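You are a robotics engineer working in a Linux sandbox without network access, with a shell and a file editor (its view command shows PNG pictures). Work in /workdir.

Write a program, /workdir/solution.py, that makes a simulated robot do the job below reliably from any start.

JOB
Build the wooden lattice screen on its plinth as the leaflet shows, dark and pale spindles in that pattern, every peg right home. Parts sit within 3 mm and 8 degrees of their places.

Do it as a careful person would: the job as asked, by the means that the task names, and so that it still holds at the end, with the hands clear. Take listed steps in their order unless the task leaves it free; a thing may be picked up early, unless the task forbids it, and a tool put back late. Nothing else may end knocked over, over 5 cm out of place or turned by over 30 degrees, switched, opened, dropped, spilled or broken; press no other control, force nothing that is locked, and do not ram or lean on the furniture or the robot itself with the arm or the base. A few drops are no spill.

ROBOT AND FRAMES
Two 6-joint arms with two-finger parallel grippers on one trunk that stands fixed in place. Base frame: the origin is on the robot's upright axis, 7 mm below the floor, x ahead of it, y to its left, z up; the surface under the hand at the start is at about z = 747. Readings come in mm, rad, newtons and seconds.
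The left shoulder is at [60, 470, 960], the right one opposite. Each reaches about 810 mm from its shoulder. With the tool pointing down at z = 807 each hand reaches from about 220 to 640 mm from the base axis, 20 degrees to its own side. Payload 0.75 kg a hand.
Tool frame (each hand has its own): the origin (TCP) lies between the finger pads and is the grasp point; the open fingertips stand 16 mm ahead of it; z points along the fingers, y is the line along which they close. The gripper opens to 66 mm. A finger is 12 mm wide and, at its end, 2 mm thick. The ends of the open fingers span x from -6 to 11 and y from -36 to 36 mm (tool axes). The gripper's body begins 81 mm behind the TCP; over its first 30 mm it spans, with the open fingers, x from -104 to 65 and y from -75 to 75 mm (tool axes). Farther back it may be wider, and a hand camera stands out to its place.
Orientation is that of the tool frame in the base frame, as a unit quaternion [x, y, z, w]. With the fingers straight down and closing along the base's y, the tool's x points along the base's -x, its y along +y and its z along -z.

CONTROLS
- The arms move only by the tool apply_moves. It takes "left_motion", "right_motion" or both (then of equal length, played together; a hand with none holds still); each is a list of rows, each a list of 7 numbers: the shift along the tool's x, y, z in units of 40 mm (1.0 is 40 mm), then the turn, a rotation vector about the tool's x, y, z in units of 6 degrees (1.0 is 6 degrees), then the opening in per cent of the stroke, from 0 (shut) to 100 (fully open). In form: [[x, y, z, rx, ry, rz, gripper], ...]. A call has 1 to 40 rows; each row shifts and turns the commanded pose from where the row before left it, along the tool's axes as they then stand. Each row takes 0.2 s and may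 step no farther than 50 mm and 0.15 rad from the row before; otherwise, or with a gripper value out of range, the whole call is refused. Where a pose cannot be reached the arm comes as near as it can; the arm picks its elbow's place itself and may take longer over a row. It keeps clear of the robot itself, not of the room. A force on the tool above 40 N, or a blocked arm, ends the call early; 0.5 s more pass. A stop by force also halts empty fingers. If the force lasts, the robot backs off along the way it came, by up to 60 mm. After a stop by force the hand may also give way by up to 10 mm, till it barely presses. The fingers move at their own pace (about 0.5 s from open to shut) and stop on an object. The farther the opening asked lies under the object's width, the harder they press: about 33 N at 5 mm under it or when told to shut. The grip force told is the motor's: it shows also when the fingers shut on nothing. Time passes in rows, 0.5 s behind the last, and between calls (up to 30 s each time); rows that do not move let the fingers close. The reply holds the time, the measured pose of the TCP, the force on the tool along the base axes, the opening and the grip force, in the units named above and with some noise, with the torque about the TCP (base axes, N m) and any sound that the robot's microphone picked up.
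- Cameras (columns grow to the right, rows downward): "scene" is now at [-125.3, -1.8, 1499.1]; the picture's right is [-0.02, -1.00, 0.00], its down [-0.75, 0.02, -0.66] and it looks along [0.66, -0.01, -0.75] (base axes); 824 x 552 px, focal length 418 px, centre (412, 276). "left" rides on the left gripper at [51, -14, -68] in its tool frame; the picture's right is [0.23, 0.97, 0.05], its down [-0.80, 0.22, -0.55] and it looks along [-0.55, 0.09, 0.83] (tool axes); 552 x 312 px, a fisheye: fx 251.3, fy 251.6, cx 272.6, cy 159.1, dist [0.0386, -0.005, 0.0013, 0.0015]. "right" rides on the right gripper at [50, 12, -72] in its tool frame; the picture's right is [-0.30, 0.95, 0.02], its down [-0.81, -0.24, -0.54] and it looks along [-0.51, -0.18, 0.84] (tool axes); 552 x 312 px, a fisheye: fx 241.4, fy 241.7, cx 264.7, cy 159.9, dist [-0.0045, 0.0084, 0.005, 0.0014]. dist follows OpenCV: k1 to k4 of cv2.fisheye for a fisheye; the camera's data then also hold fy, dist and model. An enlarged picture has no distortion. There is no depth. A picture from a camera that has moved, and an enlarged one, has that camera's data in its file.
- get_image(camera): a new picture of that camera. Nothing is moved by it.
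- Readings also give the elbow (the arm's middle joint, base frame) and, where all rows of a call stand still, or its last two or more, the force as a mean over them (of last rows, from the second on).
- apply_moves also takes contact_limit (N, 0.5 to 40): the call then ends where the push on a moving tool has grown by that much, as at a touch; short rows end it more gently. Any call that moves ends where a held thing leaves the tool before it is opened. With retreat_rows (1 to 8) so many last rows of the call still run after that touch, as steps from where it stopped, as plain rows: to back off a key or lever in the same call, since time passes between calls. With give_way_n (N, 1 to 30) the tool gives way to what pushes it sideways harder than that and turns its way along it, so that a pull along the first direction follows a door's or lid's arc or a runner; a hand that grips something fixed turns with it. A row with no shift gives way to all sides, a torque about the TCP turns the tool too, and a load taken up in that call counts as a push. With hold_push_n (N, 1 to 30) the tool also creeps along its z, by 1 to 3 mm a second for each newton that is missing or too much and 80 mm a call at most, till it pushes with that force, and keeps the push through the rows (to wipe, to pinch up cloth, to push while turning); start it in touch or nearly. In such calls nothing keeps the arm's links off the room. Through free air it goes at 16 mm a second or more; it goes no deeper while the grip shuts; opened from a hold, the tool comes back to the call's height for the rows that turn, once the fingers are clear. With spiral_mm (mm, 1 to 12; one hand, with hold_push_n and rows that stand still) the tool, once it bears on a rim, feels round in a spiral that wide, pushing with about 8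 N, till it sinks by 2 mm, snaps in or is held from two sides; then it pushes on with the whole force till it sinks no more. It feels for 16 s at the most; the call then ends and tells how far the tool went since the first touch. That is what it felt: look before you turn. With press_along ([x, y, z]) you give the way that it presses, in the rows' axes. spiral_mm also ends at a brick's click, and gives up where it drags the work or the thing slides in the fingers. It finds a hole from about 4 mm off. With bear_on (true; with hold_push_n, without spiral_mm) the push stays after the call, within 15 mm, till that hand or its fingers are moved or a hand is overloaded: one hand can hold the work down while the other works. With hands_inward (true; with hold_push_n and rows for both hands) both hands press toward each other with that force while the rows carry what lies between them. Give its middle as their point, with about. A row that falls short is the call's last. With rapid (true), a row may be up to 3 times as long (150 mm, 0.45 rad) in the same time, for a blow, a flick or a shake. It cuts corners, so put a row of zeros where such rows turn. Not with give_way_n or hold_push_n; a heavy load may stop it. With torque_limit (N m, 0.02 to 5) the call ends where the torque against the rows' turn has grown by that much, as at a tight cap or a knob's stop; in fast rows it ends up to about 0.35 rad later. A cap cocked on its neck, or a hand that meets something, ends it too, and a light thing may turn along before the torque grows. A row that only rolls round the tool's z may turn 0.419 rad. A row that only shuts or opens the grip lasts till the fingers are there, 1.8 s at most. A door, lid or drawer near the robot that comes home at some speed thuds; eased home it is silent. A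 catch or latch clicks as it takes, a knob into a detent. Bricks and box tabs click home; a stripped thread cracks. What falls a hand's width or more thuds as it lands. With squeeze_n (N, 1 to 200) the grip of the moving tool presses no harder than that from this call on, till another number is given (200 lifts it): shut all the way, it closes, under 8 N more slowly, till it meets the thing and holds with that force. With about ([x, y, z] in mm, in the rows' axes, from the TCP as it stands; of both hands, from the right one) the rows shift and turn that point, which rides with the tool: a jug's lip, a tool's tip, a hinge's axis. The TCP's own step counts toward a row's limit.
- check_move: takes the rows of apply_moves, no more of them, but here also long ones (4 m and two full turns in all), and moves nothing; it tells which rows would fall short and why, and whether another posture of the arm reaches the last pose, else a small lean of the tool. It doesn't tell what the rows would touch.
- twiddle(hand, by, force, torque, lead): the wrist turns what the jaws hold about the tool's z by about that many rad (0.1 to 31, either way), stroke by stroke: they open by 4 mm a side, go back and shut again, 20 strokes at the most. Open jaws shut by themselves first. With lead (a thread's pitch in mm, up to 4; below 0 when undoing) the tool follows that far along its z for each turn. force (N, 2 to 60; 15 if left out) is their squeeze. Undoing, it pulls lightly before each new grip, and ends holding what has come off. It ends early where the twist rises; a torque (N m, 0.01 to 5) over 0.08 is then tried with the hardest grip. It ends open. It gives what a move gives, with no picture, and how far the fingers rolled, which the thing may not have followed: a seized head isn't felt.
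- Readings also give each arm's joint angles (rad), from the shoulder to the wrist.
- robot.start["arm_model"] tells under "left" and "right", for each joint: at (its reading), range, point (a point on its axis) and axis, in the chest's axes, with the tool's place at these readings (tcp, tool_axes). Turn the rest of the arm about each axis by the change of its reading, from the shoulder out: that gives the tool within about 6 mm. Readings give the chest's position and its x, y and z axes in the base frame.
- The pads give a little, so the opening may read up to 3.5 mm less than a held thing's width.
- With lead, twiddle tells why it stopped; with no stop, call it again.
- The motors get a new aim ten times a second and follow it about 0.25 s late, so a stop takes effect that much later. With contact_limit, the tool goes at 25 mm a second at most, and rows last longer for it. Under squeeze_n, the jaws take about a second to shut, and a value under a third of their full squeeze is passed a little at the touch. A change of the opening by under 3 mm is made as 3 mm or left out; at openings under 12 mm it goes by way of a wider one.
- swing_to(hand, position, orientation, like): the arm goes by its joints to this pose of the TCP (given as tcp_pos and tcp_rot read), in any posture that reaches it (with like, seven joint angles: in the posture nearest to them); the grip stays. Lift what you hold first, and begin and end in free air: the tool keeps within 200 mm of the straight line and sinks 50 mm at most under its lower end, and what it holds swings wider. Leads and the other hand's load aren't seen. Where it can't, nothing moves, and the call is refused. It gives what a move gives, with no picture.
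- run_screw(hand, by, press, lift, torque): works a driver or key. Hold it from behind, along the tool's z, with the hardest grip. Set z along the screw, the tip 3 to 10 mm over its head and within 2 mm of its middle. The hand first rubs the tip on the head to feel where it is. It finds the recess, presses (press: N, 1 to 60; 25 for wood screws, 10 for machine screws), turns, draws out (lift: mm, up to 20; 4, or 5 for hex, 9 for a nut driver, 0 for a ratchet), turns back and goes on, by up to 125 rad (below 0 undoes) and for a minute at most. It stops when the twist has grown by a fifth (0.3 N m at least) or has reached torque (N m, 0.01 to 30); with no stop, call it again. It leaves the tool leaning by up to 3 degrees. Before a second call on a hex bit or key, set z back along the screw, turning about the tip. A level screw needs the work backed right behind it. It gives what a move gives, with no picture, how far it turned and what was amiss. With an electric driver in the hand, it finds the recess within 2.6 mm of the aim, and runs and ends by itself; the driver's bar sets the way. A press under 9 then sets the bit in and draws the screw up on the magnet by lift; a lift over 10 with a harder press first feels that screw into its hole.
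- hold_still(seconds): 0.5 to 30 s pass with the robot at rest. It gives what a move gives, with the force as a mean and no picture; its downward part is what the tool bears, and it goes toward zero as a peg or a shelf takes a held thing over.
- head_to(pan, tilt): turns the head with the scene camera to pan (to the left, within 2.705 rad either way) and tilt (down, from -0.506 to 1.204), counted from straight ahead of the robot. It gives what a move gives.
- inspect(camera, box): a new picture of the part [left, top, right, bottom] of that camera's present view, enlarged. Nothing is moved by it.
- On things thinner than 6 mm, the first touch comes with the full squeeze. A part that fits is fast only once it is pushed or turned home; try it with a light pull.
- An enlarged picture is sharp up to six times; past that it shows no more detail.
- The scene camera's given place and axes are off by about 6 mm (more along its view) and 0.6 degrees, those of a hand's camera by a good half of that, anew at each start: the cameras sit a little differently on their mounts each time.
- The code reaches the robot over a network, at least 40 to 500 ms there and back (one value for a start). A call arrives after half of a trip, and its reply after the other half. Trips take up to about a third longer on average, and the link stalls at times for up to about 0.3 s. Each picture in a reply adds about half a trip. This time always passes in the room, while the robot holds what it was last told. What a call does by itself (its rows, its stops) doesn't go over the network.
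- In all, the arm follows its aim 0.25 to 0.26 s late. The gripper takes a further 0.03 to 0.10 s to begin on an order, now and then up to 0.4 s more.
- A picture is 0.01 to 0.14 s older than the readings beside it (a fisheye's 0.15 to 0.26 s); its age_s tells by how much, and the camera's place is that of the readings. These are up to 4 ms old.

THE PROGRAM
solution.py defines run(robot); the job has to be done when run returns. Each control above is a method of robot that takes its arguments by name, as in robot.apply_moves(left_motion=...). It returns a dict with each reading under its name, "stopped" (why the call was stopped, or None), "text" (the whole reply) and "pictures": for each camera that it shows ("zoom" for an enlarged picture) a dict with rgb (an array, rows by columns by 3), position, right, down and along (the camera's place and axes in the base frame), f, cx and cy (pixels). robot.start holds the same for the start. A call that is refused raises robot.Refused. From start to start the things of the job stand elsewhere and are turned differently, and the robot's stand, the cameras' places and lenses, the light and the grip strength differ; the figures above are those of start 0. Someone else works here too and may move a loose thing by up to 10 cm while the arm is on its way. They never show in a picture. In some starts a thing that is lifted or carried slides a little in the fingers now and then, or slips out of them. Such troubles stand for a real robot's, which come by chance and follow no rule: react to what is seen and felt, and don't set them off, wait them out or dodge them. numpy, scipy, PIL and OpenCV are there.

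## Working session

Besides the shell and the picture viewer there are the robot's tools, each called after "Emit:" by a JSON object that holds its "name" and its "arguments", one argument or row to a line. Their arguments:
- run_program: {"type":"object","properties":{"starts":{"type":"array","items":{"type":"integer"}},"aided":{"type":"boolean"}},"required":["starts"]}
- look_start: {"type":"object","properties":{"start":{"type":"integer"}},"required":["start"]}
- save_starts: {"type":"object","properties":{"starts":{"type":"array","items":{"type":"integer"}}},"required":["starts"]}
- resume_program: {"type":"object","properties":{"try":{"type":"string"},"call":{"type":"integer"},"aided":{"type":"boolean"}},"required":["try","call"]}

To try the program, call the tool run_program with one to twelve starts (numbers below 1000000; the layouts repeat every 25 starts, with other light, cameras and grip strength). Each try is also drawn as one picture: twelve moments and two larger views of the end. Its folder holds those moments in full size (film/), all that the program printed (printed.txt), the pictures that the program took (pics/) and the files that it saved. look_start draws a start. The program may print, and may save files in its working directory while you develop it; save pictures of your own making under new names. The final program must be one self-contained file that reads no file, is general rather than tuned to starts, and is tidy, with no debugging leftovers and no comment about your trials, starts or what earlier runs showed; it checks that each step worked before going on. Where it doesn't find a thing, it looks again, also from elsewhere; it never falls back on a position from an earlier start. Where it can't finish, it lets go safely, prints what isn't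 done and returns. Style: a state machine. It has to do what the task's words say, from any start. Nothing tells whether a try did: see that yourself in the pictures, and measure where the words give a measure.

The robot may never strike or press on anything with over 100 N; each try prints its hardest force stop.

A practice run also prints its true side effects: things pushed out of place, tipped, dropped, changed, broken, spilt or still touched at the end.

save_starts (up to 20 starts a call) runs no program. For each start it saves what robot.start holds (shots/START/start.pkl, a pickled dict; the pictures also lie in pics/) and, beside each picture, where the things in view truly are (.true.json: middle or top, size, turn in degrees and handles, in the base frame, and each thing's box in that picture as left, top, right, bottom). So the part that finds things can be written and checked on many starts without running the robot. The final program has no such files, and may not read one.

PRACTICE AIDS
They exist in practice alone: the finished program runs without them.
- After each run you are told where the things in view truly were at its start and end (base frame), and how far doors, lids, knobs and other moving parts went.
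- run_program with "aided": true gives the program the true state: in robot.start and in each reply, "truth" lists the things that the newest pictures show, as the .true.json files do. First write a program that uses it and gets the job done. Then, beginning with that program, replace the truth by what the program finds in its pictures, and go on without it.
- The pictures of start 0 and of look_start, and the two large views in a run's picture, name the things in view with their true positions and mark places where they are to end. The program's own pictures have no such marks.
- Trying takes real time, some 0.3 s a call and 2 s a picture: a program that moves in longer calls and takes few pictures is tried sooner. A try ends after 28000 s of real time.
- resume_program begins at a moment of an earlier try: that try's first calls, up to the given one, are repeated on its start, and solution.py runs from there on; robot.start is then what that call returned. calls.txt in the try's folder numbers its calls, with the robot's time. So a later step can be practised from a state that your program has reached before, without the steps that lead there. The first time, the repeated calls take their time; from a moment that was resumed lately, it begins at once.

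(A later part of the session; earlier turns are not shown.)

```bash
cd /workdir && cat src/40_shapes.py src/50_fitting.py
```

```text
# ---------------------------------------------------------------- the shapes of the parts

COLUMNS = np.array([-78.0, -26.0, 26.0, 78.0])
POSTS = np.array([-130.0, 130.0])
SPINDLE_PROFILE = [(4.4, 10.4), (7.05, 9.05), (9.5, 5.4), (10.9, 6.8), (12, 4.6), (13.9, 4.6), (15.4, 7.4),
                   (17.7, 8.35), (20, 7.8), (20.01, 3.9), (27.75, 3.9), (29, 2.65), (29.01, 0)]
ARCHES = [(0, 31, 40), (56, 24, 28), (-56, 24, 28), (98, 16, 17), (-98, 16, 17)]
CHAMFER = 1.05
STILE_HOLE = np.array([100.0, 27.0, 17.0])


def carry_planes(pose, planes):
    """Planes (normal and offset) given in a frame, in that frame's parent."""
    normals = planes[..., :3] @ pose[:3, :3].T
    return np.concatenate([normals, planes[..., 3:] + normals @ pose[:3, 3:]], -1)


def box_planes(pose, boxes, margin=0.0):
    """Boxes (middle and half size, in a frame) as the six planes of each: normal and offset, in the parent."""
    normals = np.vstack([pose[:3, :3].T, -pose[:3, :3].T])
    offsets = carry(pose, boxes[:, :3]) @ normals.T + np.tile(boxes[:, 3:], 2) + margin
    return np.concatenate([np.broadcast_to(normals, (len(boxes), 6, 3)), offsets[..., None]], -1)


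def finger_planes(tool, opening, margin):
    """The two wedge-shaped fingers and their roots, each as six planes."""
    wedges = []
    for side in (-1, 1):
        normals = unit([(0, -side, -0.1), (0, side, 0.41), (1, 0, 0.2), (-1, 0, 0.42), (0, 0, 1), (0, 0, -1)])
        y = side * opening / 2
        points = np.array([(0, y, 17), (0, y + 1.5 * side, 17), (8, 0, 17), (-0.5, 0, 17), (0, 0, 17), (0, 0, -45)])
        normals = normals @ tool[:3, :3].T
        wedges.append(np.c_[normals, (normals * carry(tool, points)).sum(1) + margin])
    roots = np.array([(0, side * (opening / 2 + 16), -52, 29, 10, 11) for side in (-1, 1)])
    return np.vstack([wedges, box_planes(tool, roots, margin)])


def heights_over(points, solids):
    """How far each point lies outside each of the six planes of each solid."""
    planes = np.float32(solids).reshape(-1, 4)
    return (planes[:, :3] @ np.float32(points).T - planes[:, 3:]).reshape(len(solids), 6, len(points))


def hidden(points, eye, solids):
    """Which points the eye cannot see for the solids."""
    heights = heights_over(points, solids)
    rate = heights_over(eye[None], solids) - heights + 1e-9
    crossing = -heights / rate
    return (np.where(rate < 0, crossing, 0).max(1) < np.where(rate > 0, crossing, 1).min(1)).any(0)


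def gaps(points, solids):
    """About how far each point lies outside each solid."""
    return heights_over(points, solids).max(1)


def box_points(boxes, spacing):
    """Points spread over the faces of boxes."""
    points = []
    for box in boxes:
        steps = (np.linspace(-1, 1, int(2 * half / spacing) + 2) for half in box[3:])
        grid = np.array(list(itertools.product(*steps)))
        points.append(box[:3] + box[3:] * grid[np.abs(grid).max(1) == 1])
    return np.vstack(points)


def strokes(corners, spacing):
    """Points and tangents along a chain of straight lines."""
    rows = []
    for start, end in zip(np.array(corners, float), np.array(corners[1:], float)):
        count = int(np.clip(np.sqrt(norm(end - start) * 20) / spacing, 1, 40))
        rows += [np.r_[start + (end - start) * (k + 0.5) / count, unit(end - start)] for k in range(count)]
    return np.array(rows)


class Turned:
    """A body turned about z, given by pairs of height and radius from the bottom up."""

    def __init__(self, profile):
        self.profile = profile
        self.flanks = strokes(profile, 2.6)
        slopes, rings = unit(np.diff(profile, axis=0)), []
        for corner, before, after in zip(profile[1:], slopes, slopes[1:]):
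            bend = before[1] * after[0] - before[0] * after[1]
            if bend > 0:
                angles = np.linspace(0, 2 * np.pi, int(8 + 3 * corner[1]), endpoint=False)
                rings += [(*corner, angle, bend, *before, *after) for angle in angles]
        self.rings = np.array(rings)

    def contour(self, eye):
        """Points and tangents of the outline and of the sharp rims."""
        far, bearing = norm(eye[:2]) + 1e-6, heading(eye)
        z, r, dz, dr = self.flanks.T
        cosine = (r + dr * (eye[2] - z) / np.maximum(dz, 1e-6)) / far
        rows = []
        for angle in bearing + np.arccos(np.clip(cosine, -1, 1)) * [[-1], [1]]:
            c, s = np.cos(angle), np.sin(angle)
            rows.append(np.array([r * c, r * s, z, dr * c, dr * s, dz]).T[np.abs(cosine) < 1])
        z, r, angle, bend = self.rings[:, :4].T
        before, after = (dz * (far * np.cos(angle) - r) > dr * (eye[2] - z)
                         for dz, dr in (self.rings[:, 4:6].T, self.rings[:, 6:].T))
        c, s = np.cos(bearing + angle), np.sin(bearing + angle)
        rows.append(np.array([r * c, r * s, z, -s, c, 0 * c]).T[np.where(bend > 0.9, before | after, before ^ after)])
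        return np.vstack(rows)

    def hides(self, points, eye):
        march = points[:, None] + unit(eye - points)[:, None] * 0.7 * 1.21 ** np.arange(22)[:, None]
        radii = np.interp(march[..., 2], *self.profile.T, left=0, right=0)
        return (np.hypot(march[..., 0], march[..., 1]) < radii - 0.15).any(1)


class Shape:
    """A part's form at a scale: boxes that hold it, sharp edges, holes from above and turned sections."""

    def __init__(self, scale):
        self.scale = scale
        self.blocks = np.zeros((0, 6))
        self.boxes = np.zeros((0, 6))
        self.edges = np.zeros((0, 6))
        self.holes = np.zeros((0, 4))
        self.turned = []

    def add_box(self, middle, half):
        self.boxes = np.vstack([self.boxes, self.scale * np.r_[middle, half]])

    def add_edges(self, corners):
        self.edges = np.vstack([self.edges, strokes(self.scale * np.array(corners), 4.0)])

    def add_block(self, middle, half):
        self.add_box(middle, half)
        self.blocks = np.vstack([self.blocks, self.boxes[-1]])
        for axis, a, b in itertools.product(range(3), (-1, 1), (-1, 1)):
            self.add_edges([middle + np.roll([end, a, b], axis) * half for end in (-1, 1)])

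    def add_holes(self, xs, y, z, radius):
        self.holes = np.vstack([self.holes, [self.scale * np.array([x, y, z, radius]) for x in xs]])

    def add_turned(self, profile):
        self.turned.append(Turned(self.scale * np.array(profile, float)))

    def skin(self):
        return box_points(self.boxes, 7)

    def aspects(self):
        """Short outlines as seen from afar, at every ten degrees from z toward x."""
        outlines = [np.hstack(self.outline(about_y(np.radians(angle))[:, 2] * 500)) for angle in range(0, 91, 10)]
        return np.array([rows[np.linspace(0, len(rows) - 1, 48).astype(int)] for rows in outlines])

    def rims(self, eye):
        """The outline of the dark of each hole."""
        angles = np.arange(16) * np.pi / 8
        out = np.c_[np.cos(angles), np.sin(angles), 0 * angles]
        rims = self.holes[:, None, :3] + self.holes[:, None, 3:] * out
        facing = ((eye - rims) * (UP - out)).sum(-1, keepdims=True) > 0
        rims = rims + CHAMFER * self.scale * np.where(facing, -UP, out)
        rows = np.concatenate([rims, np.broadcast_to(np.cross(UP, out), rims.shape)], -1)
        return rows[unit(eye - self.holes[:, :3])[:, 2] > 0.3].reshape(-1, 6)

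    def outline(self, eye):
        """Points and tangents of the edges that show from an eye, all in the part's frame."""
        rows = np.vstack([self.edges, *(body.contour(eye) for body in self.turned)])
        rows = np.vstack([rows[~hidden(rows[:, :3], eye, box_planes(frame(), self.blocks, -0.15))], self.rims(eye)])
        for body in self.turned:
            rows = rows[~body.hides(rows[:, :3], eye)]
        return rows[:, :3], rows[:, 3:]


def make_shapes(scale):
    """The shapes of the kit. Long parts lie along their x, with the origin in the middle of the underside."""
    shapes = {kind: Shape(scale) for kind in ("plinth", "spindle", "bar", "stile", "rail", "crest", "rack")}
    plinth, spindle, bar, stile, rail, crest, rack = shapes.values()

    plinth.add_block((0, 0, 6), (159.5, 49.5, 5.5))
    plinth.add_block((0, 0, 18), (150, 20, 6))
    plinth.add_holes(COLUMNS, 0, 24, 4.25)
    plinth.add_holes(POSTS, 0, 24, 5.15)

    spindle.add_turned([(-z, r) for z, r in SPINDLE_PROFILE[::-1]] + SPINDLE_PROFILE)
    for half in ((10, 10, 8), (8, 8, 20), (3.9, 3.9, 29)):
        spindle.add_box((0, 0, 0), half)

    for x in COLUMNS:
        bar.add_block((x, 0, 10), (10, 10, 10))
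    for x in (-120.25, 120.25):
        bar.add_block((x, 0, 10), (3.75, 3.75, 8))
    bar.add_holes(COLUMNS, 0, 20, 4.2)
    bar.add_box((0, 0, 10), (116, 8.5, 8.5))
    bar.blocks = np.vstack([bar.blocks, bar.boxes[-1]])

    stile.add_block((-3.5, 0, 80), (8.5, 12, 80))
    for y in (-8.4, 8.4):
        stile.add_block((8.5, y, 80), (3.5, 3.6, 80))
    joint = (np.abs(stile.edges[:, 0] - 5 * scale) < 0.01) & (np.abs(stile.edges[:, 1]) > 4 * scale)
    stile.edges = stile.edges[~joint]
    stile.add_turned([(160, 3.9), (186.75, 3.9), (188, 2.65), (188.01, 0)])
    stile.add_turned([(-12.01, 0), (-12, 3.6), (-10.75, 4.85), (0, 4.85)])
    stile.add_box((0, 0, 88), (4.5, 4.5, 100))

    rail.add_block((0, 0, 9), (146, 12, 9))
    rail.add_holes([*COLUMNS, *POSTS], 0, 18, 4.25)

    crest.add_block((0, 0, 5), (146, 12, 5))
    crest.add_holes(POSTS, 0, 10, 4.25)
    for x, half, height in ARCHES:
        crest.add_box((x, 0, 10 + height / 2), (half, 7, height / 2))
        crest.blocks = np.vstack([crest.blocks, scale * np.array([x, 0, 10, 0.8 * half, 7, 0.55 * height])])
        arch = [(1, 0), (0.95, 0.3), (0.78, 0.58), (0.47, 0.82), (0, 1)]
        for y, side in itertools.product((-7, 7), (-1, 1)):
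            crest.add_edges([(x + side * half * u, y, 10 + height * v) for u, v in arch])

    rack.add_block((0, 0, 2.25), (125, 52, 2.25))
    for y in (-27, 27):
        rack.add_block((0, y, 10.5), (120, 15, 6))
        rack.add_holes((-100, -40, 20), y, 16.5, 4.25)
    return shapes
# ---------------------------------------------------------------- fitting a shape to pictures

BINS = 8


class Edges:
    """The edges in a picture."""

    def __init__(self, rgb):
        red, green, blue = cv2.split(np.log(rgb.astype(np.float32) + 14))
        tones = cv2.merge([0.5 * (red + green), 2.2 * (red - green), green - blue])
        self.tones = blur(tones, 0.8)
        gx, gy = (cv2.Sobel(cv2.pyrDown(tones), -1, k, 1 - k) / 8 for k in (1, 0))
        xx, xy, yy = (sum(cv2.split(product)) for product in (gx * gx, gx * gy, gy * gy))
        angles = np.arange(BINS, dtype=np.float32) * np.pi / BINS
        across = [np.sqrt(c * c * xx + 2 * c * s * xy + s * s * yy + 1e-6)
                  for c, s in zip(np.cos(angles), np.sin(angles))]
        clear = [np.maximum(across[k] - 1.5 * across[k - BINS // 2], 0) for k in range(BINS)]
        floor = 0.02 + blur(np.sqrt(xx + yy), 4)
        self.clear = [np.uint8(255 * c / (c + floor)) for c in clear]
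        self.maps = {}

    def near(self, u, v, normals, radius):
        """How clear an edge with the normal's direction lies within so many pixels of each pixel."""
        if radius not in self.maps:
            disc = cv2.getStructuringElement(cv2.MORPH_ELLIPSE, (2 * (radius // 4) + 1,) * 2)
            self.maps[radius] = np.array([blur(cv2.dilate(c, disc), radius / 4) for c in self.clear])
        _, rows, columns = self.maps[radius].shape
        bins = np.round(np.arctan2(normals[..., 1], normals[..., 0]) * BINS / np.pi).astype(np.int32) % BINS
        u, v = (np.clip(w * 0.5 + 0.5, 0, n - 1).astype(np.int32) for w, n in ((u, columns), (v, rows)))
        return self.maps[radius].take((bins[..., None] * rows + v) * columns + u)


class Sight:
    """The outline of a shape in one view, and how it moves with the unknowns of a fit."""

    def __init__(self, view, shape, pose_of, solids, x):
        self.view, self.shape, self.x = view, shape, x
        pose = pose_of(x)
        points, tangents = shape.outline(local(pose, view.eye))
        seen = view.inside(view.project(carry(pose, points)), 4)
        seen[seen] = ~hidden(carry(pose, points[seen]), view.eye, np.vstack([solids, view.solids]))
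        points, tangents, self.share = points[seen], tangents[seen], seen.mean()
        self.pixels, slope = jacobian(lambda x: view.project(carry(pose_of(x), points)).ravel(), x)
        self.pixels, self.slope = self.pixels.reshape(-1, 2), slope.reshape(-1, 2, len(x))
        self.along = unit(view.project(carry(pose, points + 0.1 * tangents)) - self.pixels)
        self.normals = self.along[:, ::-1] * [1, -1]
        self.zoom = view.f / np.median(np.r_[norm(carry(pose, points) - view.eye), norm(pose[:3, 3] - view.eye)])

    def scores(self, xs, radius):
        """The summed clearness of the edges under the outline, for many values of the unknowns."""
        some = slice(None, None, len(self.pixels) // 120 + 1)
        steps = np.float32(xs - self.x).T
        u, v = (np.float32(self.pixels[some, k, None]) + np.float32(self.slope[some, k]) @ steps for k in (0, 1))
        return self.view.edges.near(u, v, self.normals[some], radius).sum(0) * some.step / 255

    def find_edges(self, search):
        """The clearest edges across the outline at each of its points: their offsets and their clearness."""
        offsets = np.arange(-search - 2, search + 3)
        grid = self.pixels[:, None] + offsets[:, None] * self.normals[:, None]
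        colours = sum(cv2.remap(self.view.edges.tones, np.float32(grid + k * self.along[:, None]), None,
                                cv2.INTER_LINEAR, borderMode=cv2.BORDER_REPLICATE) for k in (-2, 0, 2)) / 3
        steep = norm(colours[:, 2:] - colours[:, :-2])
        three = np.array([steep[:, :-2], steep[:, 1:-1], steep[:, 2:]])
        floor = 0.015 + 1.5 * np.percentile(steep, 40, axis=1, keepdims=True)
        clear = np.where(three.argmax(0) == 1, three[1] ** 2 / (three[1] ** 2 + floor ** 2), 0)
        clear *= np.sqrt(three[1] / (cv2.dilate(three[1], np.ones((1, 9))) + 1e-6))
        best = np.argsort(-clear, axis=1)[:, :4]
        self.offsets = np.take_along_axis(offsets[2:-2] + np.clip(peak_offset(three), -1, 1), best, 1)
        self.clear = np.take_along_axis(clear, best, 1)
        self.rate = (self.slope * self.normals[..., None]).sum(1)

    def misses(self, x, tolerance):
        """For each point, how far off its likeliest edge is, and how much that counts."""
        miss = self.offsets - (self.rate @ (x - self.x))[:, None]
        weight = self.clear / (1 + (miss / tolerance) ** 2) ** 2
        best = weight.argmax(1)[:, None]
        return np.take_along_axis(miss, best, 1)[:, 0], np.take_along_axis(weight, best, 1)[:, 0]


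class Doubt:
    """The ways in which a pose may be off: shifts, turns (degrees) and growth, in and about a frame."""

    def __init__(self, about, spread):
        self.about, self.back, self.spread = about, inverse(about), spread
        spread = np.r_[spread, 0][:7] * np.array([1, 1, 1, *[np.pi / 180] * 3, 1])
        self.basis = np.diag(spread)[:, spread > 0]
        self.size = self.basis.shape[1]

    def __call__(self, x):
        step = self.basis @ x
        return self.about @ frame(turn(step[3:6]) * (1 + step[6]), step[:3]) @ self.back


def sights_of(subjects, x):
    """The sights worth having of some subjects, each a view, a shape, its pose by the unknowns, and solids."""
    sights = [Sight(*subject, x) for subject in subjects]
    return [sight for sight in sights if len(sight.pixels) >= 10]


def search(subjects, x, free=1.0):
    """Tries many values of the free unknowns at random, and then others ever closer round the best of them."""
    sights, dice = sights_of(subjects, x), np.random.default_rng(0)
    if not sights:
        return x
    moves = free * np.sqrt(np.max([(sight.slope ** 2).sum(1).mean(0) for sight in sights], 0)) + 1e-6
    count = sum(len(sight.pixels) for sight in sights)
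    xs = np.vstack([x, x + 1.2 * free * dice.normal(size=(2500, len(x)))])
    for radius in (13, 13, 6, 6, 3, 3)[0 if moves.max() > 20 else 2:]:
        score = sum(sight.scores(xs, radius) for sight in sights) / count
        best = xs[np.argsort(0.002 * (xs ** 2).sum(1) - score)[:30]]
        jitter = free * np.minimum(0.5 * radius / moves, 0.5)
        xs = np.vstack([best, np.repeat(best, 25, 0) + jitter * dice.normal(size=(750, len(x)))])
    return best[0]


def refine(subjects, x):
    """Draws the outlines onto the edges near them. Returns the unknowns and the sights, each with its weights."""
    for tolerances in ((5, 4, 3, 2), (2, 1.5, 1.5, 1.5)):
        sights = sights_of(subjects, x)
        for sight in sights:
            sight.find_edges(9)
        for tolerance in tolerances:
            normal, pull = np.eye(len(x)), -x
            for sight in sights:
                miss, weight = sight.misses(x, tolerance)
                weighed = sight.rate.T * weight / (1.5 + 0.25 * sight.zoom) ** 2
                normal, pull = normal + weighed @ sight.rate, pull + weighed @ miss
            x = x + np.linalg.solve(normal, pull)
    for sight in sights:
        sight.weights = sight.misses(x, 2.5)[1]
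        sight.end = x  # DEV
    return x, sights


def quality_of(sights):
    """The share of some outlines that lies on edges."""
    return np.concatenate([[0.0], *(sight.weights for sight in sights)]).mean()


class Fit:
    """The pose in which a shape's outline lies best on the edges in some views, and the share of it in sight."""

    def __init__(self, shape, start, spread, views, solids=np.zeros((0, 6, 4)), about=None):
        doubt = Doubt(start if about is None else about, spread)
        subjects = [(view, shape, lambda x: doubt(x) @ start, solids) for view in views
                    if view.inside(view.project(carry(start, shape.skin))).mean() > 0.1]
        x, self.sights = refine(subjects, search(subjects, np.zeros(doubt.size)))
        self.pose = doubt(x) @ start
        self.growth = norm(self.pose[:3, 0])
        self.pose[:3, :3] /= self.growth
        self.quality = quality_of(self.sights)
        self.share = max((sight.share for sight in self.sights), default=0.0)


class Group:
    """Several things as one shape, in the base frame."""

    def __init__(self, things):
        self.things = things
        self.skin = np.vstack([thing.skin for thing in things])

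    def outline(self, eye):
        rows = []
        for thing in self.things:
            points, tangents = thing.shape.outline(local(thing.pose, eye))
            points, tangents = carry(thing.pose, points), tangents @ thing.pose[:3, :3].T
            others = solids_of([other for other in self.things if other is not thing], -0.2)
            rows.append(np.c_[points, tangents][~hidden(points, eye, others)])
        return np.hsplit(np.vstack(rows), 2)


class Gauging:
    """A part by a hand and the things that are to take it, as the scene camera and that hand's camera show them.

    shift is how the seat has moved, and error leads from where the arm reckons a pose to where it is.
    pose is the part's, in the arm's reckoning.
    """

    def __init__(self, scene, close, seat, mouth, part, doubt):
        shift, error = Doubt(mouth, (2, 2, 0, 0, 0, 0.7)), Doubt(mouth, (1.5, 1.5, 1.5, 0.2, 0.2, 0.2))
        group, behind, before = Group(seat), solids_of(seat, -0.2), solids_of([part], 1.5)
        subjects = [(scene, group, lambda x: shift(x[:3]), before),
                    (close, group, lambda x: inverse(error(x[3:9])) @ shift(x[:3]), before),
                    (scene, part.shape, lambda x: error(x[3:9]) @ doubt(x[9:]) @ part.pose, behind),
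                    (close, part.shape, lambda x: doubt(x[9:]) @ part.pose, behind)]
        stages = np.repeat([0, 1, 2], [3, 6, doubt.size])
        x = np.zeros(len(stages))
        for stage, some in enumerate((subjects[:1], subjects[1:2], subjects[2:])):
            x = search(some, x, stages == stage)
        x, self.sights = refine(subjects, x)
        self.shift, self.error, self.pose = shift(x[:3]), error(x[3:9]), doubt(x[9:]) @ part.pose
        self.seat_quality = quality_of([sight for sight in self.sights if sight.shape is group])
        self.quality = quality_of([sight for sight in self.sights if sight.shape is not group])
        log("  gauge", [(len(s.weights), round(float(s.weights.mean()), 2)) for s in self.sights], "shift", x[:3] * [2, 2, .7], "err", x[3:9] * np.repeat([1.5, .2], 3), "part", deg6((doubt.basis @ x[9:])[:6]))
        note_sights(self.sights)  # DEV
```

```bash
cd /workdir && cat src/62_finding.py src/00_geometry.py src/10_camera.py
```

```text
# ---------------------------------------------------------------- finding the parts

QUARTER = np.pi / 2
FACES = {"plinth": [[(0, 0)]], "rack": [[(0, 0), (0, 2)]], "bar": [[(0, 0), (1, 0)]], "rail": [[(0, 0), (1, 0)]],
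         "crest": [[(0, 0)], [(1, 0)], [(1, 2)]], "stile": [list(itertools.product(range(4), (0, 2)))]}
SURE = {"plinth": 0.55, "rack": 0.48, "bar": 0.66, "rail": 0.66, "crest": 0.54, "stile": 0.56, "spindle": 0.55}
CORNERS = np.array(list(itertools.product((-1, 1), repeat=3)))


class Thing:
    """A thing, where it was last seen."""

    def __init__(self, kind, shape, pose, tone=None):
        self.kind, self.shape, self.pose, self.tone = kind, shape, pose, tone

    @property
    def skin(self):
        return carry(self.pose, self.shape.skin)

    @property
    def middle(self):
        return carry(self.pose, (self.shape.skin.min(0) + self.shape.skin.max(0)) / 2)


class Place(Thing):
    """A part as it is to sit: on the plinth or a rack, which is then its base, or on the mat."""

    def __init__(self, kind, shape, pose, tone=None, base=None):
        super().__init__(kind, shape, pose, tone)
        self.base = base


def slab(pose, middle, half):
    shape = Shape(1.0)
    shape.add_box(middle, half)
    return Thing("fixture", shape, pose)


def solids_of(things, margin=0.0):
    return np.vstack([np.zeros((0, 6, 4)), *(box_planes(t.pose, t.shape.boxes, margin) for t in things)])


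def peaks(score, count, radius):
    """The cells of the highest peaks of a map."""
    tops = np.argwhere(score == cv2.dilate(score, np.ones((2 * radius + 1,) * 2)))
    return tops[np.argsort(-score[tuple(tops.T)])[:count]]


def resting(shape, axes):
    """The pose of a shape that is turned so and rests on the level z = 0, its middle over the origin."""
    points = shape.skin @ axes.T
    return frame(axes, -np.r_[(points.min(0) + points.max(0))[:2] / 2, points[:, 2].min()])


class Silhouettes:
    """Where the scene camera sees wood instead of felt, drawn on the level of the mat."""

    def __init__(self, mat, views):
        self.chart = Chart(mat.pose, -mat.HALF - 40, mat.HALF + 40, 3.0)
        self.eye = local(mat.pose, views[0].eye)
        drawn = [self.chart.draw(view, blur(view.rgb, 2)) for view in views]
        seen = sum(mask for _, mask in drawn)
        logs = sum(log_colour(rgb) * mask[..., None] for rgb, mask in drawn) / np.maximum(seen, 1)[..., None]
        logs = logs - felt_colour(logs[seen > 0])
        self.wood = np.float32(np.where(seen > 0, np.clip(5 * (logs[..., 0] - logs[..., 1]) - 0.6, 0, 1), 0.5))

    def guesses(self, shape, rest, count):
        """The poses in which a resting shape would best explain them."""
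        best, yaws = np.full(self.chart.shape, -1, np.float32), np.zeros(self.chart.shape)
        corners = carry(rest, shape.boxes[:, None, :3] + shape.boxes[:, None, 3:] * CORNERS)
        for band in np.array_split(np.arange(self.chart.shape[1]), 3):
            eye = self.eye - [-80, self.chart.low[1] + band.mean() * self.chart.cell, 0]
            wood = np.pad(self.wood, 63, constant_values=0.5)[:, band[0]:band[-1] + 127]
            for yaw in np.radians(np.arange(0, 180, 3)):
                points = corners @ about_z(yaw).T
                points = eye[:2] + (points[..., :2] - eye[:2]) * eye[2] / (eye[2] - points[..., 2:])
                inner = np.zeros((127, 127), np.float32)
                for box in np.int32(16 * (63 + points[..., ::-1] / self.chart.cell)):
                    cv2.fillConvexPoly(inner, cv2.convexHull(box), 1, shift=4)
                rim = cv2.dilate(inner, np.ones((5, 5))) - inner
                score = cv2.matchTemplate(wood, inner / inner.sum() - 0.6 * rim / rim.sum(), cv2.TM_CCORR)
                yaws[:, band] = np.where(score > best[:, band], yaw, yaws[:, band])
                best[:, band] = np.maximum(score, best[:, band])
        return [frame(self.chart.pose[:3, :3] @ about_z(yaws[tuple(cell)]), self.chart.points(cell))
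                for cell in peaks(best, count, 5)]


def overlaps(thing, others):
    return len(others) > 0 and (gaps(thing.skin, solids_of(others)).min(0) < 1).mean() > 0.25


def best_fit(fits):
    return max(fits, key=lambda fit: fit.quality)


def find_lying(kind, shape, silhouettes, views, known):
    """Yields the long things of a kind that lie on the mat, on whichever face."""
    known = list(known)
    level = about_y(QUARTER * (kind == "stile"))
    spread = (7, 3, 1, 0, 0, 1.5, 0.03 * (kind == "plinth"))
    for faces in FACES[kind]:
        rests = [resting(shape, about_z(QUARTER * yaw) @ about_x(QUARTER * roll) @ level) for roll, yaw in faces]
        for guess in silhouettes.guesses(shape, rests[0], 12):
            if overlaps(Thing(kind, shape, guess @ rests[0]), known):
                continue
            fit = best_fit(Fit(shape, guess @ rest, spread, views, solids_of(known), about=guess) for rest in rests)
            if kind in ("bar", "rail") and fit.quality > 0.5:
                fit = best_fit(Fit(shape, fit.pose @ frame(position=(x * shape.scale, 0, 0)), (1, 1, 0.5, 0, 0, 0.5), views,
                                   solids_of(known)) for x in (-52, 0, 52))
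            if fit.quality > SURE[kind] and fit.share > 0.45:
                known.append(Thing(kind, shape, fit.pose))
                known[-1].quality = fit.quality  # DEV
                yield known[-1]


def groove_pose(pose, scale, views):
    """A stile's pose, turned by quarters so that its x comes out of the face with the stripe down its middle."""
    poses, stripes = [pose @ frame(about_z(QUARTER * k)) for k in range(4)], []
    across = (-8.5, -3, -1, 1, 3, 8.5)
    side = scale * np.array([[(12, y, z) for y in across] for z in np.linspace(60, 155, 12)])
    top = scale * np.array([[(x, y, 160) for y in across] for x in np.linspace(7, 10.5, 6)])
    for turned in poses:
        contrasts = [0.05]
        for view, (face, normal) in itertools.product(views, ((side, turned[:3, 0]), (top, turned[:3, 2]))):
            points, sight = carry(turned, face), unit(view.eye - carry(turned, face[-1, 2]))
            pixels = np.float32(view.project(points))
            seen = view.inside(pixels) & ~hidden(points.reshape(-1, 3), view.eye, view.solids).reshape(-1, 6)
            if sight @ normal > 0.2 and sight @ turned[:3, 0] > -0.4 and seen.all(1).sum() > 3:
                shades = cv2.remap(view.edges.tones, pixels, None, cv2.INTER_LINEAR)[seen.all(1), :, 0]
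                steps = np.minimum(np.abs(shades - shades[:, :1]), np.abs(shades - shades[:, -1:]))
                contrasts.append(np.median(steps.max(1)))
        stripes.append(np.mean(contrasts))
    return poses[np.argmax(stripes)]


def poll(mat, views, images, heights):
    """The mean of images, one for each view, at the points over the mat. Returns it by height, and its chart."""
    chart = Chart(mat.pose, -mat.HALF - 30, mat.HALF + [-60, 30], 3.0)
    votes, voters = np.zeros((2, len(heights), *chart.shape), np.float32)
    for view, image in zip(views, images):
        coarse = np.stack(np.meshgrid(*(np.arange(4, n, 8) for n in view.size)), -1)
        free = ~hidden(view.eye + 300 * view.rays(coarse.reshape(-1, 2)), view.eye, view.solids)
        free = cv2.resize(np.float32(free.reshape(coarse.shape[:2])), tuple(map(int, view.size)))
        image = cv2.merge([np.float32(image) * free, free])
        for k, height in enumerate(heights):
            drawn = chart.draw(view, image, height)[0]
            votes[k] += drawn[..., 0]
            voters[k] += drawn[..., 1]
    return (votes + 0.15) / (voters + 0.6), chart


def find_standing_stiles(shape, mat, views, known):
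    """Yields the stiles that stand upright: where all views show dark wood at all heights."""
    known = list(known)
    dark = [(view.edges.tones[..., 0] < np.log(125)) & (view.edges.tones[..., 1] > 0.33) for view in views]
    votes, chart = poll(mat, views, dark, shape.scale * np.linspace(25, 170, 8))
    votes = blur(votes.mean(0), 2)
    for cell in peaks(votes, 8, 8):
        foot = chart.points(cell * 1.0, 17.5 * shape.scale)
        if votes[tuple(cell)] < 0.45 or overlaps(Thing("stile", shape, frame(None, foot)), known):
            continue
        fit = best_fit(Fit(shape, frame(about_z(yaw), foot), (4, 4, 3, 0.7, 0.7, 12), views, solids_of(known))
                       for yaw in np.radians([0, 120, 240]))
        fit = Fit(shape, groove_pose(fit.pose, shape.scale, views), (1, 1, 1, 0.3, 0.3, 3), views, solids_of(known))
        log("stile", votes[tuple(cell)], fit.quality)
        if fit.quality > SURE["stile"]:
            known.append(Thing("stile", shape, fit.pose))
            yield known[-1]


def roundness(view, radius, z):
    """For every other pixel, how well the edges round it outline a ball at about a height."""
    pixels = np.stack(np.meshgrid(*(np.arange(0, n, 2) for n in view.size)), -1)
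    rays = view.rays(pixels)
    middles = view.eye + rays * (z - view.eye[2]) / np.minimum(rays[..., 2:], -0.2)
    right = unit(np.cross(view.pose[:3, 1], rays))
    spans = [np.float32(view.project(middles + radius * way) - pixels) for way in (right, np.cross(rays, right))]
    total = np.zeros(pixels.shape[:2], np.float32)
    for angle in np.arange(16, dtype=np.float32) * np.pi / 8:
        c, s = np.cos(angle), np.sin(angle)
        rim = np.float32(pixels) + c * spans[0] + s * spans[1]
        total += view.edges.near(rim[..., 0], rim[..., 1], np.array([c, s]), 6)
    return cv2.resize(total / (16 * 255), tuple(map(int, view.size)))


def belly_guesses(shape, mat, views, known, count):
    """The points over the mat at which most views show a ball the size of a spindle's belly."""
    heights = np.arange(10, 52, 4.0)
    votes, chart = poll(mat, views, [roundness(view, 10.8 * shape.scale, mat.z + 27) for view in views], heights)
    points = np.array([chart.points(cell * 1.0, heights[votes[:, cell[0], cell[1]].argmax()])
                       for cell in peaks(votes.max(0), 8 * count, 2)])
    return points[gaps(points, solids_of(known)).min(0) > 6][:count]


def spindles_near(shape, point, views, axes, shifts):
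    """Of some directions and some shifts from a point, the poses of a spindle that best suit the views."""
    score = np.zeros((len(axes), len(shifts)))
    for view in views:
        if view.inside(view.project(point), 10) and not hidden(point[None], view.eye, view.solids)[0]:
            sight = unit(view.eye - point)
            z = axes * np.where(axes @ sight < 0, -1, 1)[:, None]
            y = unit(np.cross(z, sight))
            outlines = shape.aspects[np.round(np.degrees(np.arccos(z @ sight)) / 10).astype(int)]
            points, tangents = (outlines[..., k:k + 3] @ np.stack([np.cross(y, z), y, z], 1) for k in (0, 3))
            pixels = view.project(point + points)
            normals = (view.project(point + points + 0.1 * tangents) - pixels)[..., ::-1] * [1, -1]
            moves = np.float32(view.project(point + shifts) - view.project(point))
            u, v = (np.float32(pixels[..., k, None]) + moves[:, k] for k in (0, 1))
            score += view.edges.near(u, v, normals, 4).mean(1) / 255
            core = point + axes[:, None] * shape.scale * np.array([0, -24, -17, 17, 24])[:, None]
            tones = cv2.remap(view.edges.tones, np.float32(view.project(core)), None, cv2.INTER_LINEAR)
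            score -= 0.25 * np.minimum(norm(tones[:, 1:] - tones[:, :1]), 0.8).mean(1, keepdims=True)
    for _ in range(min(len(axes), 3)):
        axis, shift = np.unravel_index(score.argmax(), score.shape)
        yield frame(about_z(heading(axes[axis])) @ about_y(np.arccos(axes[axis, 2])), point + shifts[shift])
        score[np.abs(axes @ axes[axis]) > 0.85] = -np.inf


def tone_of(pose, views):
    """Whether the spindle at a pose is dark or pale."""
    shades = []
    for view in views:
        pixel = view.project(pose[:3, 3])
        if view.inside(pixel, 6) and not hidden(pose[None, :3, 3], view.eye, view.solids)[0]:
            shades.append(np.median(cv2.getRectSubPix(view.rgb, (11, 11), tuple(pixel))[..., 1]))
    return "pale" if shades and np.median(shades) > 85 else "dark"


def find_spindles(shape, mat, views, known):
    """Yields the spindles that stand, lean or lie about, the doubtful ones last."""
    known, doubtful = list(known), []
    dice = np.random.default_rng(0)
    rises, turns = 1 - np.arange(300) / 300, 2.4 * np.arange(300)
    axes = np.c_[np.sqrt(1 - rises[:, None] ** 2) * np.c_[np.cos(turns), np.sin(turns)], rises]
    searches = [(UP[None], np.c_[1.3 * dice.normal(size=(600, 2)), np.linspace(-19, 5, 600)]),
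                (axes, dice.normal(size=(30, 3)) * [1.1, 1.1, 1.8])]
    for point in belly_guesses(shape, mat, views, known, 100):
        if gaps(point[None], solids_of(known)).min() > 4:
            fit = best_fit(Fit(shape, pose, (1.5, 1.5, 1.5, 6, 6, 0), views, solids_of(known))
                           for search in searches for pose in spindles_near(shape, point, views, *search))
            found = Thing("spindle", shape, fit.pose, tone_of(fit.pose, views))
            found.quality = fit.quality; QS.append(fit.quality)  # DEV
            if fit.quality > SURE["spindle"] and not overlaps(found, known):
                known.append(found)
                yield found
            elif fit.quality > SURE["spindle"] - 0.04:
                doubtful.append((fit.quality, found))
    for _, found in sorted(doubtful, key=lambda pair: -pair[0]):
        if not overlaps(found, known):
            known.append(found)
            yield found
QS = []  # DEV
"""Builds the wooden lattice screen on its plinth, as its leaflet shows.

Lengths are in mm, angles in rad unless said otherwise; poses are 4 x 4 frames in the base frame.
"""
import functools
import itertools

import cv2
import numpy as np

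cv2.setNumThreads(1)

UP = np.array([0.0, 0.0, 1.0])


class Setback(Exception):
    """A step did not work; it may be tried again."""


# ---------------------------------------------------------------- geometry

def unit(v):
    v = np.asarray(v, float)
    return v / (np.linalg.norm(v, axis=-1, keepdims=True) + 1e-12)


def norm(v):
    return np.linalg.norm(v, axis=-1)


def turn(vector):
    """The rotation matrix of a rotation vector."""
    return cv2.Rodrigues(np.array(vector, float))[0]


def turn_of(matrix):
    """The rotation vector of a rotation matrix."""
    skew = 0.5 * np.array([matrix[2, 1] - matrix[1, 2], matrix[0, 2] - matrix[2, 0], matrix[1, 0] - matrix[0, 1]])
    if np.trace(matrix) > 2.9999:
        return skew
    return cv2.Rodrigues(np.ascontiguousarray(matrix))[0].ravel()


def about_x(angle):
    c, s = np.cos(angle), np.sin(angle)
    return np.array([[1, 0, 0], [0, c, -s], [0, s, c]])


def about_y(angle):
    c, s = np.cos(angle), np.sin(angle)
    return np.array([[c, 0, s], [0, 1, 0], [-s, 0, c]])


def about_z(angle):
    c, s = np.cos(angle), np.sin(angle)
    return np.array([[c, -s, 0], [s, c, 0], [0, 0, 1]])


def wrap(angle):
    return (angle + np.pi) % (2 * np.pi) - np.pi


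def heading(v):
    return np.arctan2(v[1], v[0])


def frame(rotation=None, position=(0, 0, 0)):
    pose = np.eye(4)
    if rotation is not None:
        pose[:3, :3] = rotation
    pose[:3, 3] = position
    return pose


def inverse(pose):
    return frame(pose[:3, :3].T, -pose[:3, :3].T @ pose[:3, 3])


def carry(pose, points):
    """Points given in a frame, in that frame's parent."""
    return np.asarray(points) @ pose[:3, :3].T + pose[:3, 3]


def local(pose, points):
    """Points given in a frame's parent, in that frame."""
    return (np.asarray(points) - pose[:3, 3]) @ pose[:3, :3]


def shifted(pose, shift):
    return frame(pose[:3, :3], pose[:3, 3] + shift)


def nudged(pose, step):
    """The pose shifted by step[:3] and turned about its own origin by step[3:6], in the parent's axes."""
    return frame(turn(step[3:6]) @ pose[:3, :3], pose[:3, 3] + step[:3])


def step_between(start, end):
    return np.r_[end[:3, 3] - start[:3, 3], turn_of(end[:3, :3] @ start[:3, :3].T)]


def quaternion(matrix):
    vector = turn_of(matrix)
    half = norm(vector) / 2
    return [*map(float, unit(vector) * np.sin(half)), float(np.cos(half))]


def jacobian(function, x, eps=1e-3):
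    value = function(x)
    return value, np.array([(function(x + eps * e) - value) / eps for e in np.eye(len(x))]).T


def blur(image, sigma):
    return cv2.GaussianBlur(image, (0, 0), sigma)
# ---------------------------------------------------------------- cameras

def camera_pose(picture):
    u, _, v = np.linalg.svd(np.array([picture["right"], picture["down"], picture["along"]]).T)
    return frame(u @ v, picture["position"])


class View:
    """A pinhole picture, and the pose of the camera that took it."""

    def __init__(self, picture, owner):
        self.rgb = np.ascontiguousarray(picture["rgb"])
        self.f = float(picture["f"])
        self.centre = np.array([picture["cx"], picture["cy"]]) - 0.5
        self.size = np.array(self.rgb.shape[1::-1])
        self.owner = owner
        self.read_pose = camera_pose(picture)
        self.pose = owner.true_camera(self.read_pose)
        self.blinds = carry_planes(inverse(self.pose), owner.blinds)

    @property
    def eye(self):
        return self.pose[:3, 3]

    def edges(self):
        return Edges(self.rgb)

    @property
    def solids(self):
        """The parts of the robot that stand in the camera's way."""
        return carry_planes(self.pose, self.blinds)

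    def project(self, points):
        seen = local(self.pose, points)
        return self.centre + self.f * seen[..., :2] / np.maximum(seen[..., 2:], 1.0)

    def rays(self, pixels):
        flat = (np.asarray(pixels, float) - self.centre) / self.f
        return unit(np.concatenate([flat, np.ones_like(flat[..., :1])], -1)) @ self.pose[:3, :3].T

    def on_level(self, pixels, z):
        rays = self.rays(pixels)
        return self.eye + rays * (z - self.eye[2]) / rays[..., 2:]

    def inside(self, pixels, margin=2):
        return ((pixels > margin) & (pixels < self.size - 1 - margin)).all(-1)


class Head:
    """The scene camera."""

    def __init__(self, robot, arms):
        self.robot, self.arms = robot, arms
        self.error = np.zeros(6)
        self.whole = None

    @property
    def blinds(self):
        return np.vstack([arm.solids for arm in self.arms])

    def true_camera(self, read_pose):
        return nudged(read_pose, self.error)

    def overview(self, pan=0.0, tilt=0.82):
        self.robot.head_to(pan=pan, tilt=tilt)
        self.robot.hold_still(seconds=0.5)
        self.whole = View(self.robot.get_image(camera="scene")["pictures"]["scene"], self)
        return self.whole

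    def look(self, point, radius):
        """An enlarged view of what lies within radius of a point."""
        middle = self.whole.project(point)
        half = max(radius * self.whole.f / local(self.whole.pose, point)[2], self.whole.size[1] / 12)
        middle = np.clip(middle, half, self.whole.size - half)
        box = [int(round(v)) for v in (*(middle - half), *(middle + half))]
        return View(self.robot.inspect(camera="scene", box=box)["pictures"]["zoom"], self)
```

```bash
cd /workdir && cat exp/dev.py tools/lib.py tools/fits.py tools/build.py; cat exp/e_ins.py | head -30
```

```text
# ---- dev only
import os, pickle, time, traceback, sys
np.set_printoptions(precision=2, suppress=True, linewidth=220)
class Recorder:
    def __init__(s, robot):
        s._r = robot; s.start = robot.start; s.Refused = robot.Refused; s.n = 0; s.clock = 0; s.truth = robot.start.get('truth')
        s._f = open('rec.pkl', 'wb'); s._put('start', {}, robot.start)
    def _put(s, name, kw, r):
        if isinstance(r, dict):
            s.clock = r.get('clock', s.clock); s.truth = r.get('truth', s.truth)
            r = dict(r); r['pictures'] = {k: {a: b for a, b in v.items() if a != 'rgb'} for k, v in r.get('pictures', {}).items()}
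        pickle.dump((s.n, name, kw, r), s._f); s._f.flush()
    def __getattr__(s, name):
        if name.startswith('_'): raise AttributeError(name)
        def call(**kw):
            s.n += 1
            try: r = getattr(s._r, name)(**kw)
            except s.Refused as e:
                s._put(name, kw, str(e)); s.n -= 1; log('REFUSED', name, str(e)[:200]); raise
            s._put(name, kw, r)
            if r.get('stopped'): log('STOPPED', r['stopped'])
            for l in r['text'].split('\n'):
                if name not in ('inspect', 'get_image') and not l.startswith(('left_', 'right_', 'clock', 'chest', 'head pan', 'left joints allow', 'right joints allow')): log('TEXT', l)
            return r
        return call
REC = None
LOG = None
def log(*a):
    global LOG
    if LOG is None: LOG = open('out.txt', 'w') if REC is not None and isinstance(REC, Recorder) else sys.stdout
    print('[%d %.0fs]' % (REC.n, REC.clock) if REC else '', *a, file=LOG, flush=True)
def dev_wrap(fn):
    def run(robot):
        global REC
        REC = Recorder(robot); t0 = time.time()
        try: fn(REC)
        except SystemExit: pass
        except Exception: log(traceback.format_exc()); print('EXC', traceback.format_exc()[-300:])
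        log('real %.0f s, cpu %.0f s' % (time.time() - t0, time.process_time()))
    return run
class _P(pickle.Pickler):
    def persistent_id(s, o):
        if isinstance(o, Recorder): return 'robot'
        if isinstance(o, type) and globals().get(o.__name__) is o and o.__module__ == __name__: return 'class:' + o.__name__
class _U(pickle.Unpickler):
    def persistent_load(s, k): return REC if k == 'robot' else globals()[k[6:]]
def save_state(obj, name=None):
    with open(name or 'state_%d.pkl' % REC.n, 'wb') as f: _P(f).dump(obj)
def load_state(path):
    with open(path, 'rb') as f: return _U(f).load()
def overlay(view, items, g=0.75):
    im=(255*(view.rgb/255.)**g).astype(np.uint8).copy()
    for it in items:
        if isinstance(it, (Fit,Sight)):
            for s in getattr(it,'sights',[it]):
                if s.view is view:
                    for p,k in zip(s.pixels+s.slope@(s.end-s.x),s.weights): cv2.circle(im,tuple((p*8).astype(int)),8,((0,255,0) if isinstance(s.shape,Group) else (0,255,255)) if k>.4 else (255,0,0),-1,cv2.LINE_AA,3)
        else:
            shape,pose=it[:2]; P,_=shape.outline(local(pose,view.eye))
            for p in view.project(carry(pose,P)):
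                if abs(p).max()<3000: cv2.circle(im,tuple((p*8).astype(int)),8,it[2] if len(it)>2 else (0,255,255),-1,cv2.LINE_AA,3)
    return im
def note_sights(sights):
    if not isinstance(REC,Recorder) or not sights: return
    views=list({id(s.view):s.view for s in sights}.values()); ims=[overlay(v,sights) for v in views]
    ims=[cv2.resize(i,(int(552*i.shape[1]/i.shape[0]),552),interpolation=cv2.INTER_AREA) for i in ims]
    os.makedirs('fits',exist_ok=True); cv2.imwrite('fits/%04d.jpg'%REC.n,np.hstack(ims)[...,::-1],[cv2.IMWRITE_JPEG_QUALITY,88])
STOP_AT=[None]
def checkpoint(b,state):
    n=state.__name__
    if n in('choose','recover','align','finish','search','carry'):
        os.makedirs('st',exist_ok=True); save_state((b,n),'st/%d.pkl'%REC.n)
    if STOP_AT[0] and STOP_AT[0](b,n): raise SystemExit
def resume(robot,path):
    b,n=load_state(path); REC.n=int(os.path.basename(path)[:-4]); b.calibrate=getattr(b,n); first=b.calibrate
    def once():
        del b.calibrate; return first()
    once.__name__='resumed'; b.calibrate=once; b.run()
def deg6(d): return d*[1,1,1,57.3,57.3,57.3]
View.__getstate__=lambda s:{k:v for k,v in s.__dict__.items() if k!='edges'}
# exec this: gives all of src + dev in the caller's globals
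import glob
for _f in sorted(glob.glob('/workdir/src/*.py'))+['/workdir/exp/dev.py']:
    exec(compile(open(_f).read(),_f,'exec'),globals())
def save(img,name='a'): cv2.imwrite('/workdir/tmp/%s.png'%name,np.ascontiguousarray(img[...,::-1]) if img.ndim==3 else img)
def tile(ims,cols,scale=1):
    h=max(i.shape[0] for i in ims); w=max(i.shape[1] for i in ims)
    ims=[np.dstack([i]*3) if i.ndim==2 else i for i in ims]
    ims=[np.pad(i,((0,h-i.shape[0]),(0,w-i.shape[1]),(0,0))) for i in ims]
    ims+= [ims[0]*0]*(-len(ims)%cols)
    g=np.vstack([np.hstack(ims[k:k+cols]) for k in range(0,len(ims),cols)])
    return g if scale==1 else cv2.resize(g,None,fx=scale,fy=scale,interpolation=cv2.INTER_AREA)
def gamma(im,g=0.6): return (255*(im/255.)**g).astype(np.uint8)
def rectify(v,origin,ex,ey,xr,yr,res,grid=10,g=0.7):
    xs=np.arange(xr[0],xr[1],res); ys=np.arange(yr[0],yr[1],res)
    P=origin+xs[None,:,None]*ex+ys[:,None,None]*ey
    im=gamma(cv2.remap(v.rgb,v.project(P).astype(np.float32),None,cv2.INTER_CUBIC),g).copy()
    o=im.copy()
    for x in np.arange(np.ceil(xr[0]/grid)*grid,xr[1],grid):
        c=int(round((x-xr[0])/res)); cv2.line(o,(c,0),(c,len(ys)),(0,255,255) if x else (255,0,0),1)
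    for y in np.arange(np.ceil(yr[0]/grid)*grid,yr[1],grid):
        c=int(round((y-yr[0])/res)); cv2.line(o,(0,c),(len(xs),c),(0,255,255) if y else (255,0,0),1)
    im=cv2.addWeighted(im,.7,o,.3,0)
    st=grid*(1 if grid/res>=28 else 2)
    for x in np.arange(np.ceil(xr[0]/st)*st,xr[1],st): cv2.putText(im,'%d'%x,(int((x-xr[0])/res)+1,10),0,.35,(255,255,0))
    for y in np.arange(np.ceil(yr[0]/st)*st,yr[1],st): cv2.putText(im,'%d'%y,(0,int((y-yr[0])/res)-1),0,.35,(255,255,0))
    return im
def records(d):
    out=[]
    with open('/workdir/runs/%s/rec.pkl'%d,'rb') as f:
        while True:
            try: out.append(pickle.load(f))
            except EOFError: return out
def tcp_of(r,side):
    x,y,z,w=unit(r[side+'_tcp_rot']); return frame(turn(unit([x,y,z])*2*np.arctan2(norm([x,y,z]),w)),r[side+'_tcp_pos'])
def truth_of(d,last=True):
    th={}
    for r in records(d):
        if isinstance(r[3],dict):
            for t in r[3].get('truth',[]) or []: th[(t['name'],tuple(t['centre']))]=t
    return list(th.values())
def crop(v,p,r,size=200,im=None):
    c=v.project(p); k=size/(2*r*v.f/norm(p-v.eye)); M=np.array([[k,0,size/2-k*c[0]],[0,k,size/2-k*c[1]]])
    return cv2.warpAffine(v.rgb if im is None else im,M,(size,size),flags=cv2.INTER_CUBIC)
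@functools.lru_cache(maxsize=None)
def _pics(d):
    fs=sorted(glob.glob('/workdir/runs/%s/pics/*_zoom.png'%d),key=lambda f:int(os.path.basename(f).split('_')[0]))
    return dict(zip([r[0] for r in records(d) if r[1]=='inspect' and isinstance(r[3],dict)],fs))
def pic(d,n): return np.ascontiguousarray(cv2.imread(_pics(d)[n])[...,::-1])
import sys,cv2,numpy as np
d=sys.argv[1]; ims=[cv2.imread('/workdir/runs/%s/fits/%04d.jpg'%(d,int(n))) for n in sys.argv[2:]]
w=max(i.shape[1] for i in ims); ims=[np.pad(i,((0,0),(0,w-i.shape[1]),(0,0))) for i in ims]
if len(ims)>2:
    ims+=[ims[0]*0]*(len(ims)%2); g=np.vstack([np.hstack(ims[k:k+2]) for k in range(0,len(ims),2)]); g=cv2.resize(g,None,fx=.65,fy=.65,interpolation=cv2.INTER_AREA)
else: g=np.vstack(ims)
cv2.imwrite('/workdir/tmp/a.png',g)
import sys,glob,re
# build.py final | build.py dev [exp.py]
mode=sys.argv[1]
parts=[open(f).read().strip('\n') for f in sorted(glob.glob('/workdir/src/*.py'))]
s='\n\n\n'.join(parts)+'\n'
if mode=='final':
    s=''.join(l for l in s.splitlines(True) if not l.lstrip().startswith('log(') and '# DEV' not in l)
else:
    s+='\n\n'+open('/workdir/exp/dev.py').read()
    for f in sys.argv[2:]: s+='\n\n'+open(f).read()
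    s+='\nrun = dev_wrap(run)\n'
compile(s,'solution.py','exec')
open('/workdir/solution.py','w').write(s)
STIFF=np.array([43,265,227,78,37,10.4])*1000
def tr(robot,p,r=30):
    return [(t['name'][:6],t['centre'],t['tilt'],t['yaw']) for t in robot.truth if norm(np.array(t['centre'])-p)<r or 'plinth' in t['name']]
def push(a,q,F,point,way,rows=3,**kw):
    J=a.motion_per_joint(q,point)[:3]
    aim=q-a.offsets-a.lag(q,way)-a.bias+J.T@F/STIFF
    a.play([a.aim+(aim-a.aim)*(k+1)/rows for k in range(rows)]+[aim]*2,**kw)
def best_yaw(a,H,P):
    best=None
    for yaw in np.radians(np.arange(0,360,5)):
        T=P@frame(about_z(yaw))@inverse(H); q=a.reach(T)
        if q is not None and (best is None or q[2]>best[0]): best=(q[2],yaw)
    return best[1]
def keep_roll(H,H0):
    z=H[:3,2]; x=unit(H0[:3,0]-z*(z@H0[:3,0])); return frame(np.c_[x,np.cross(z,x),z],H[:3,3])
```

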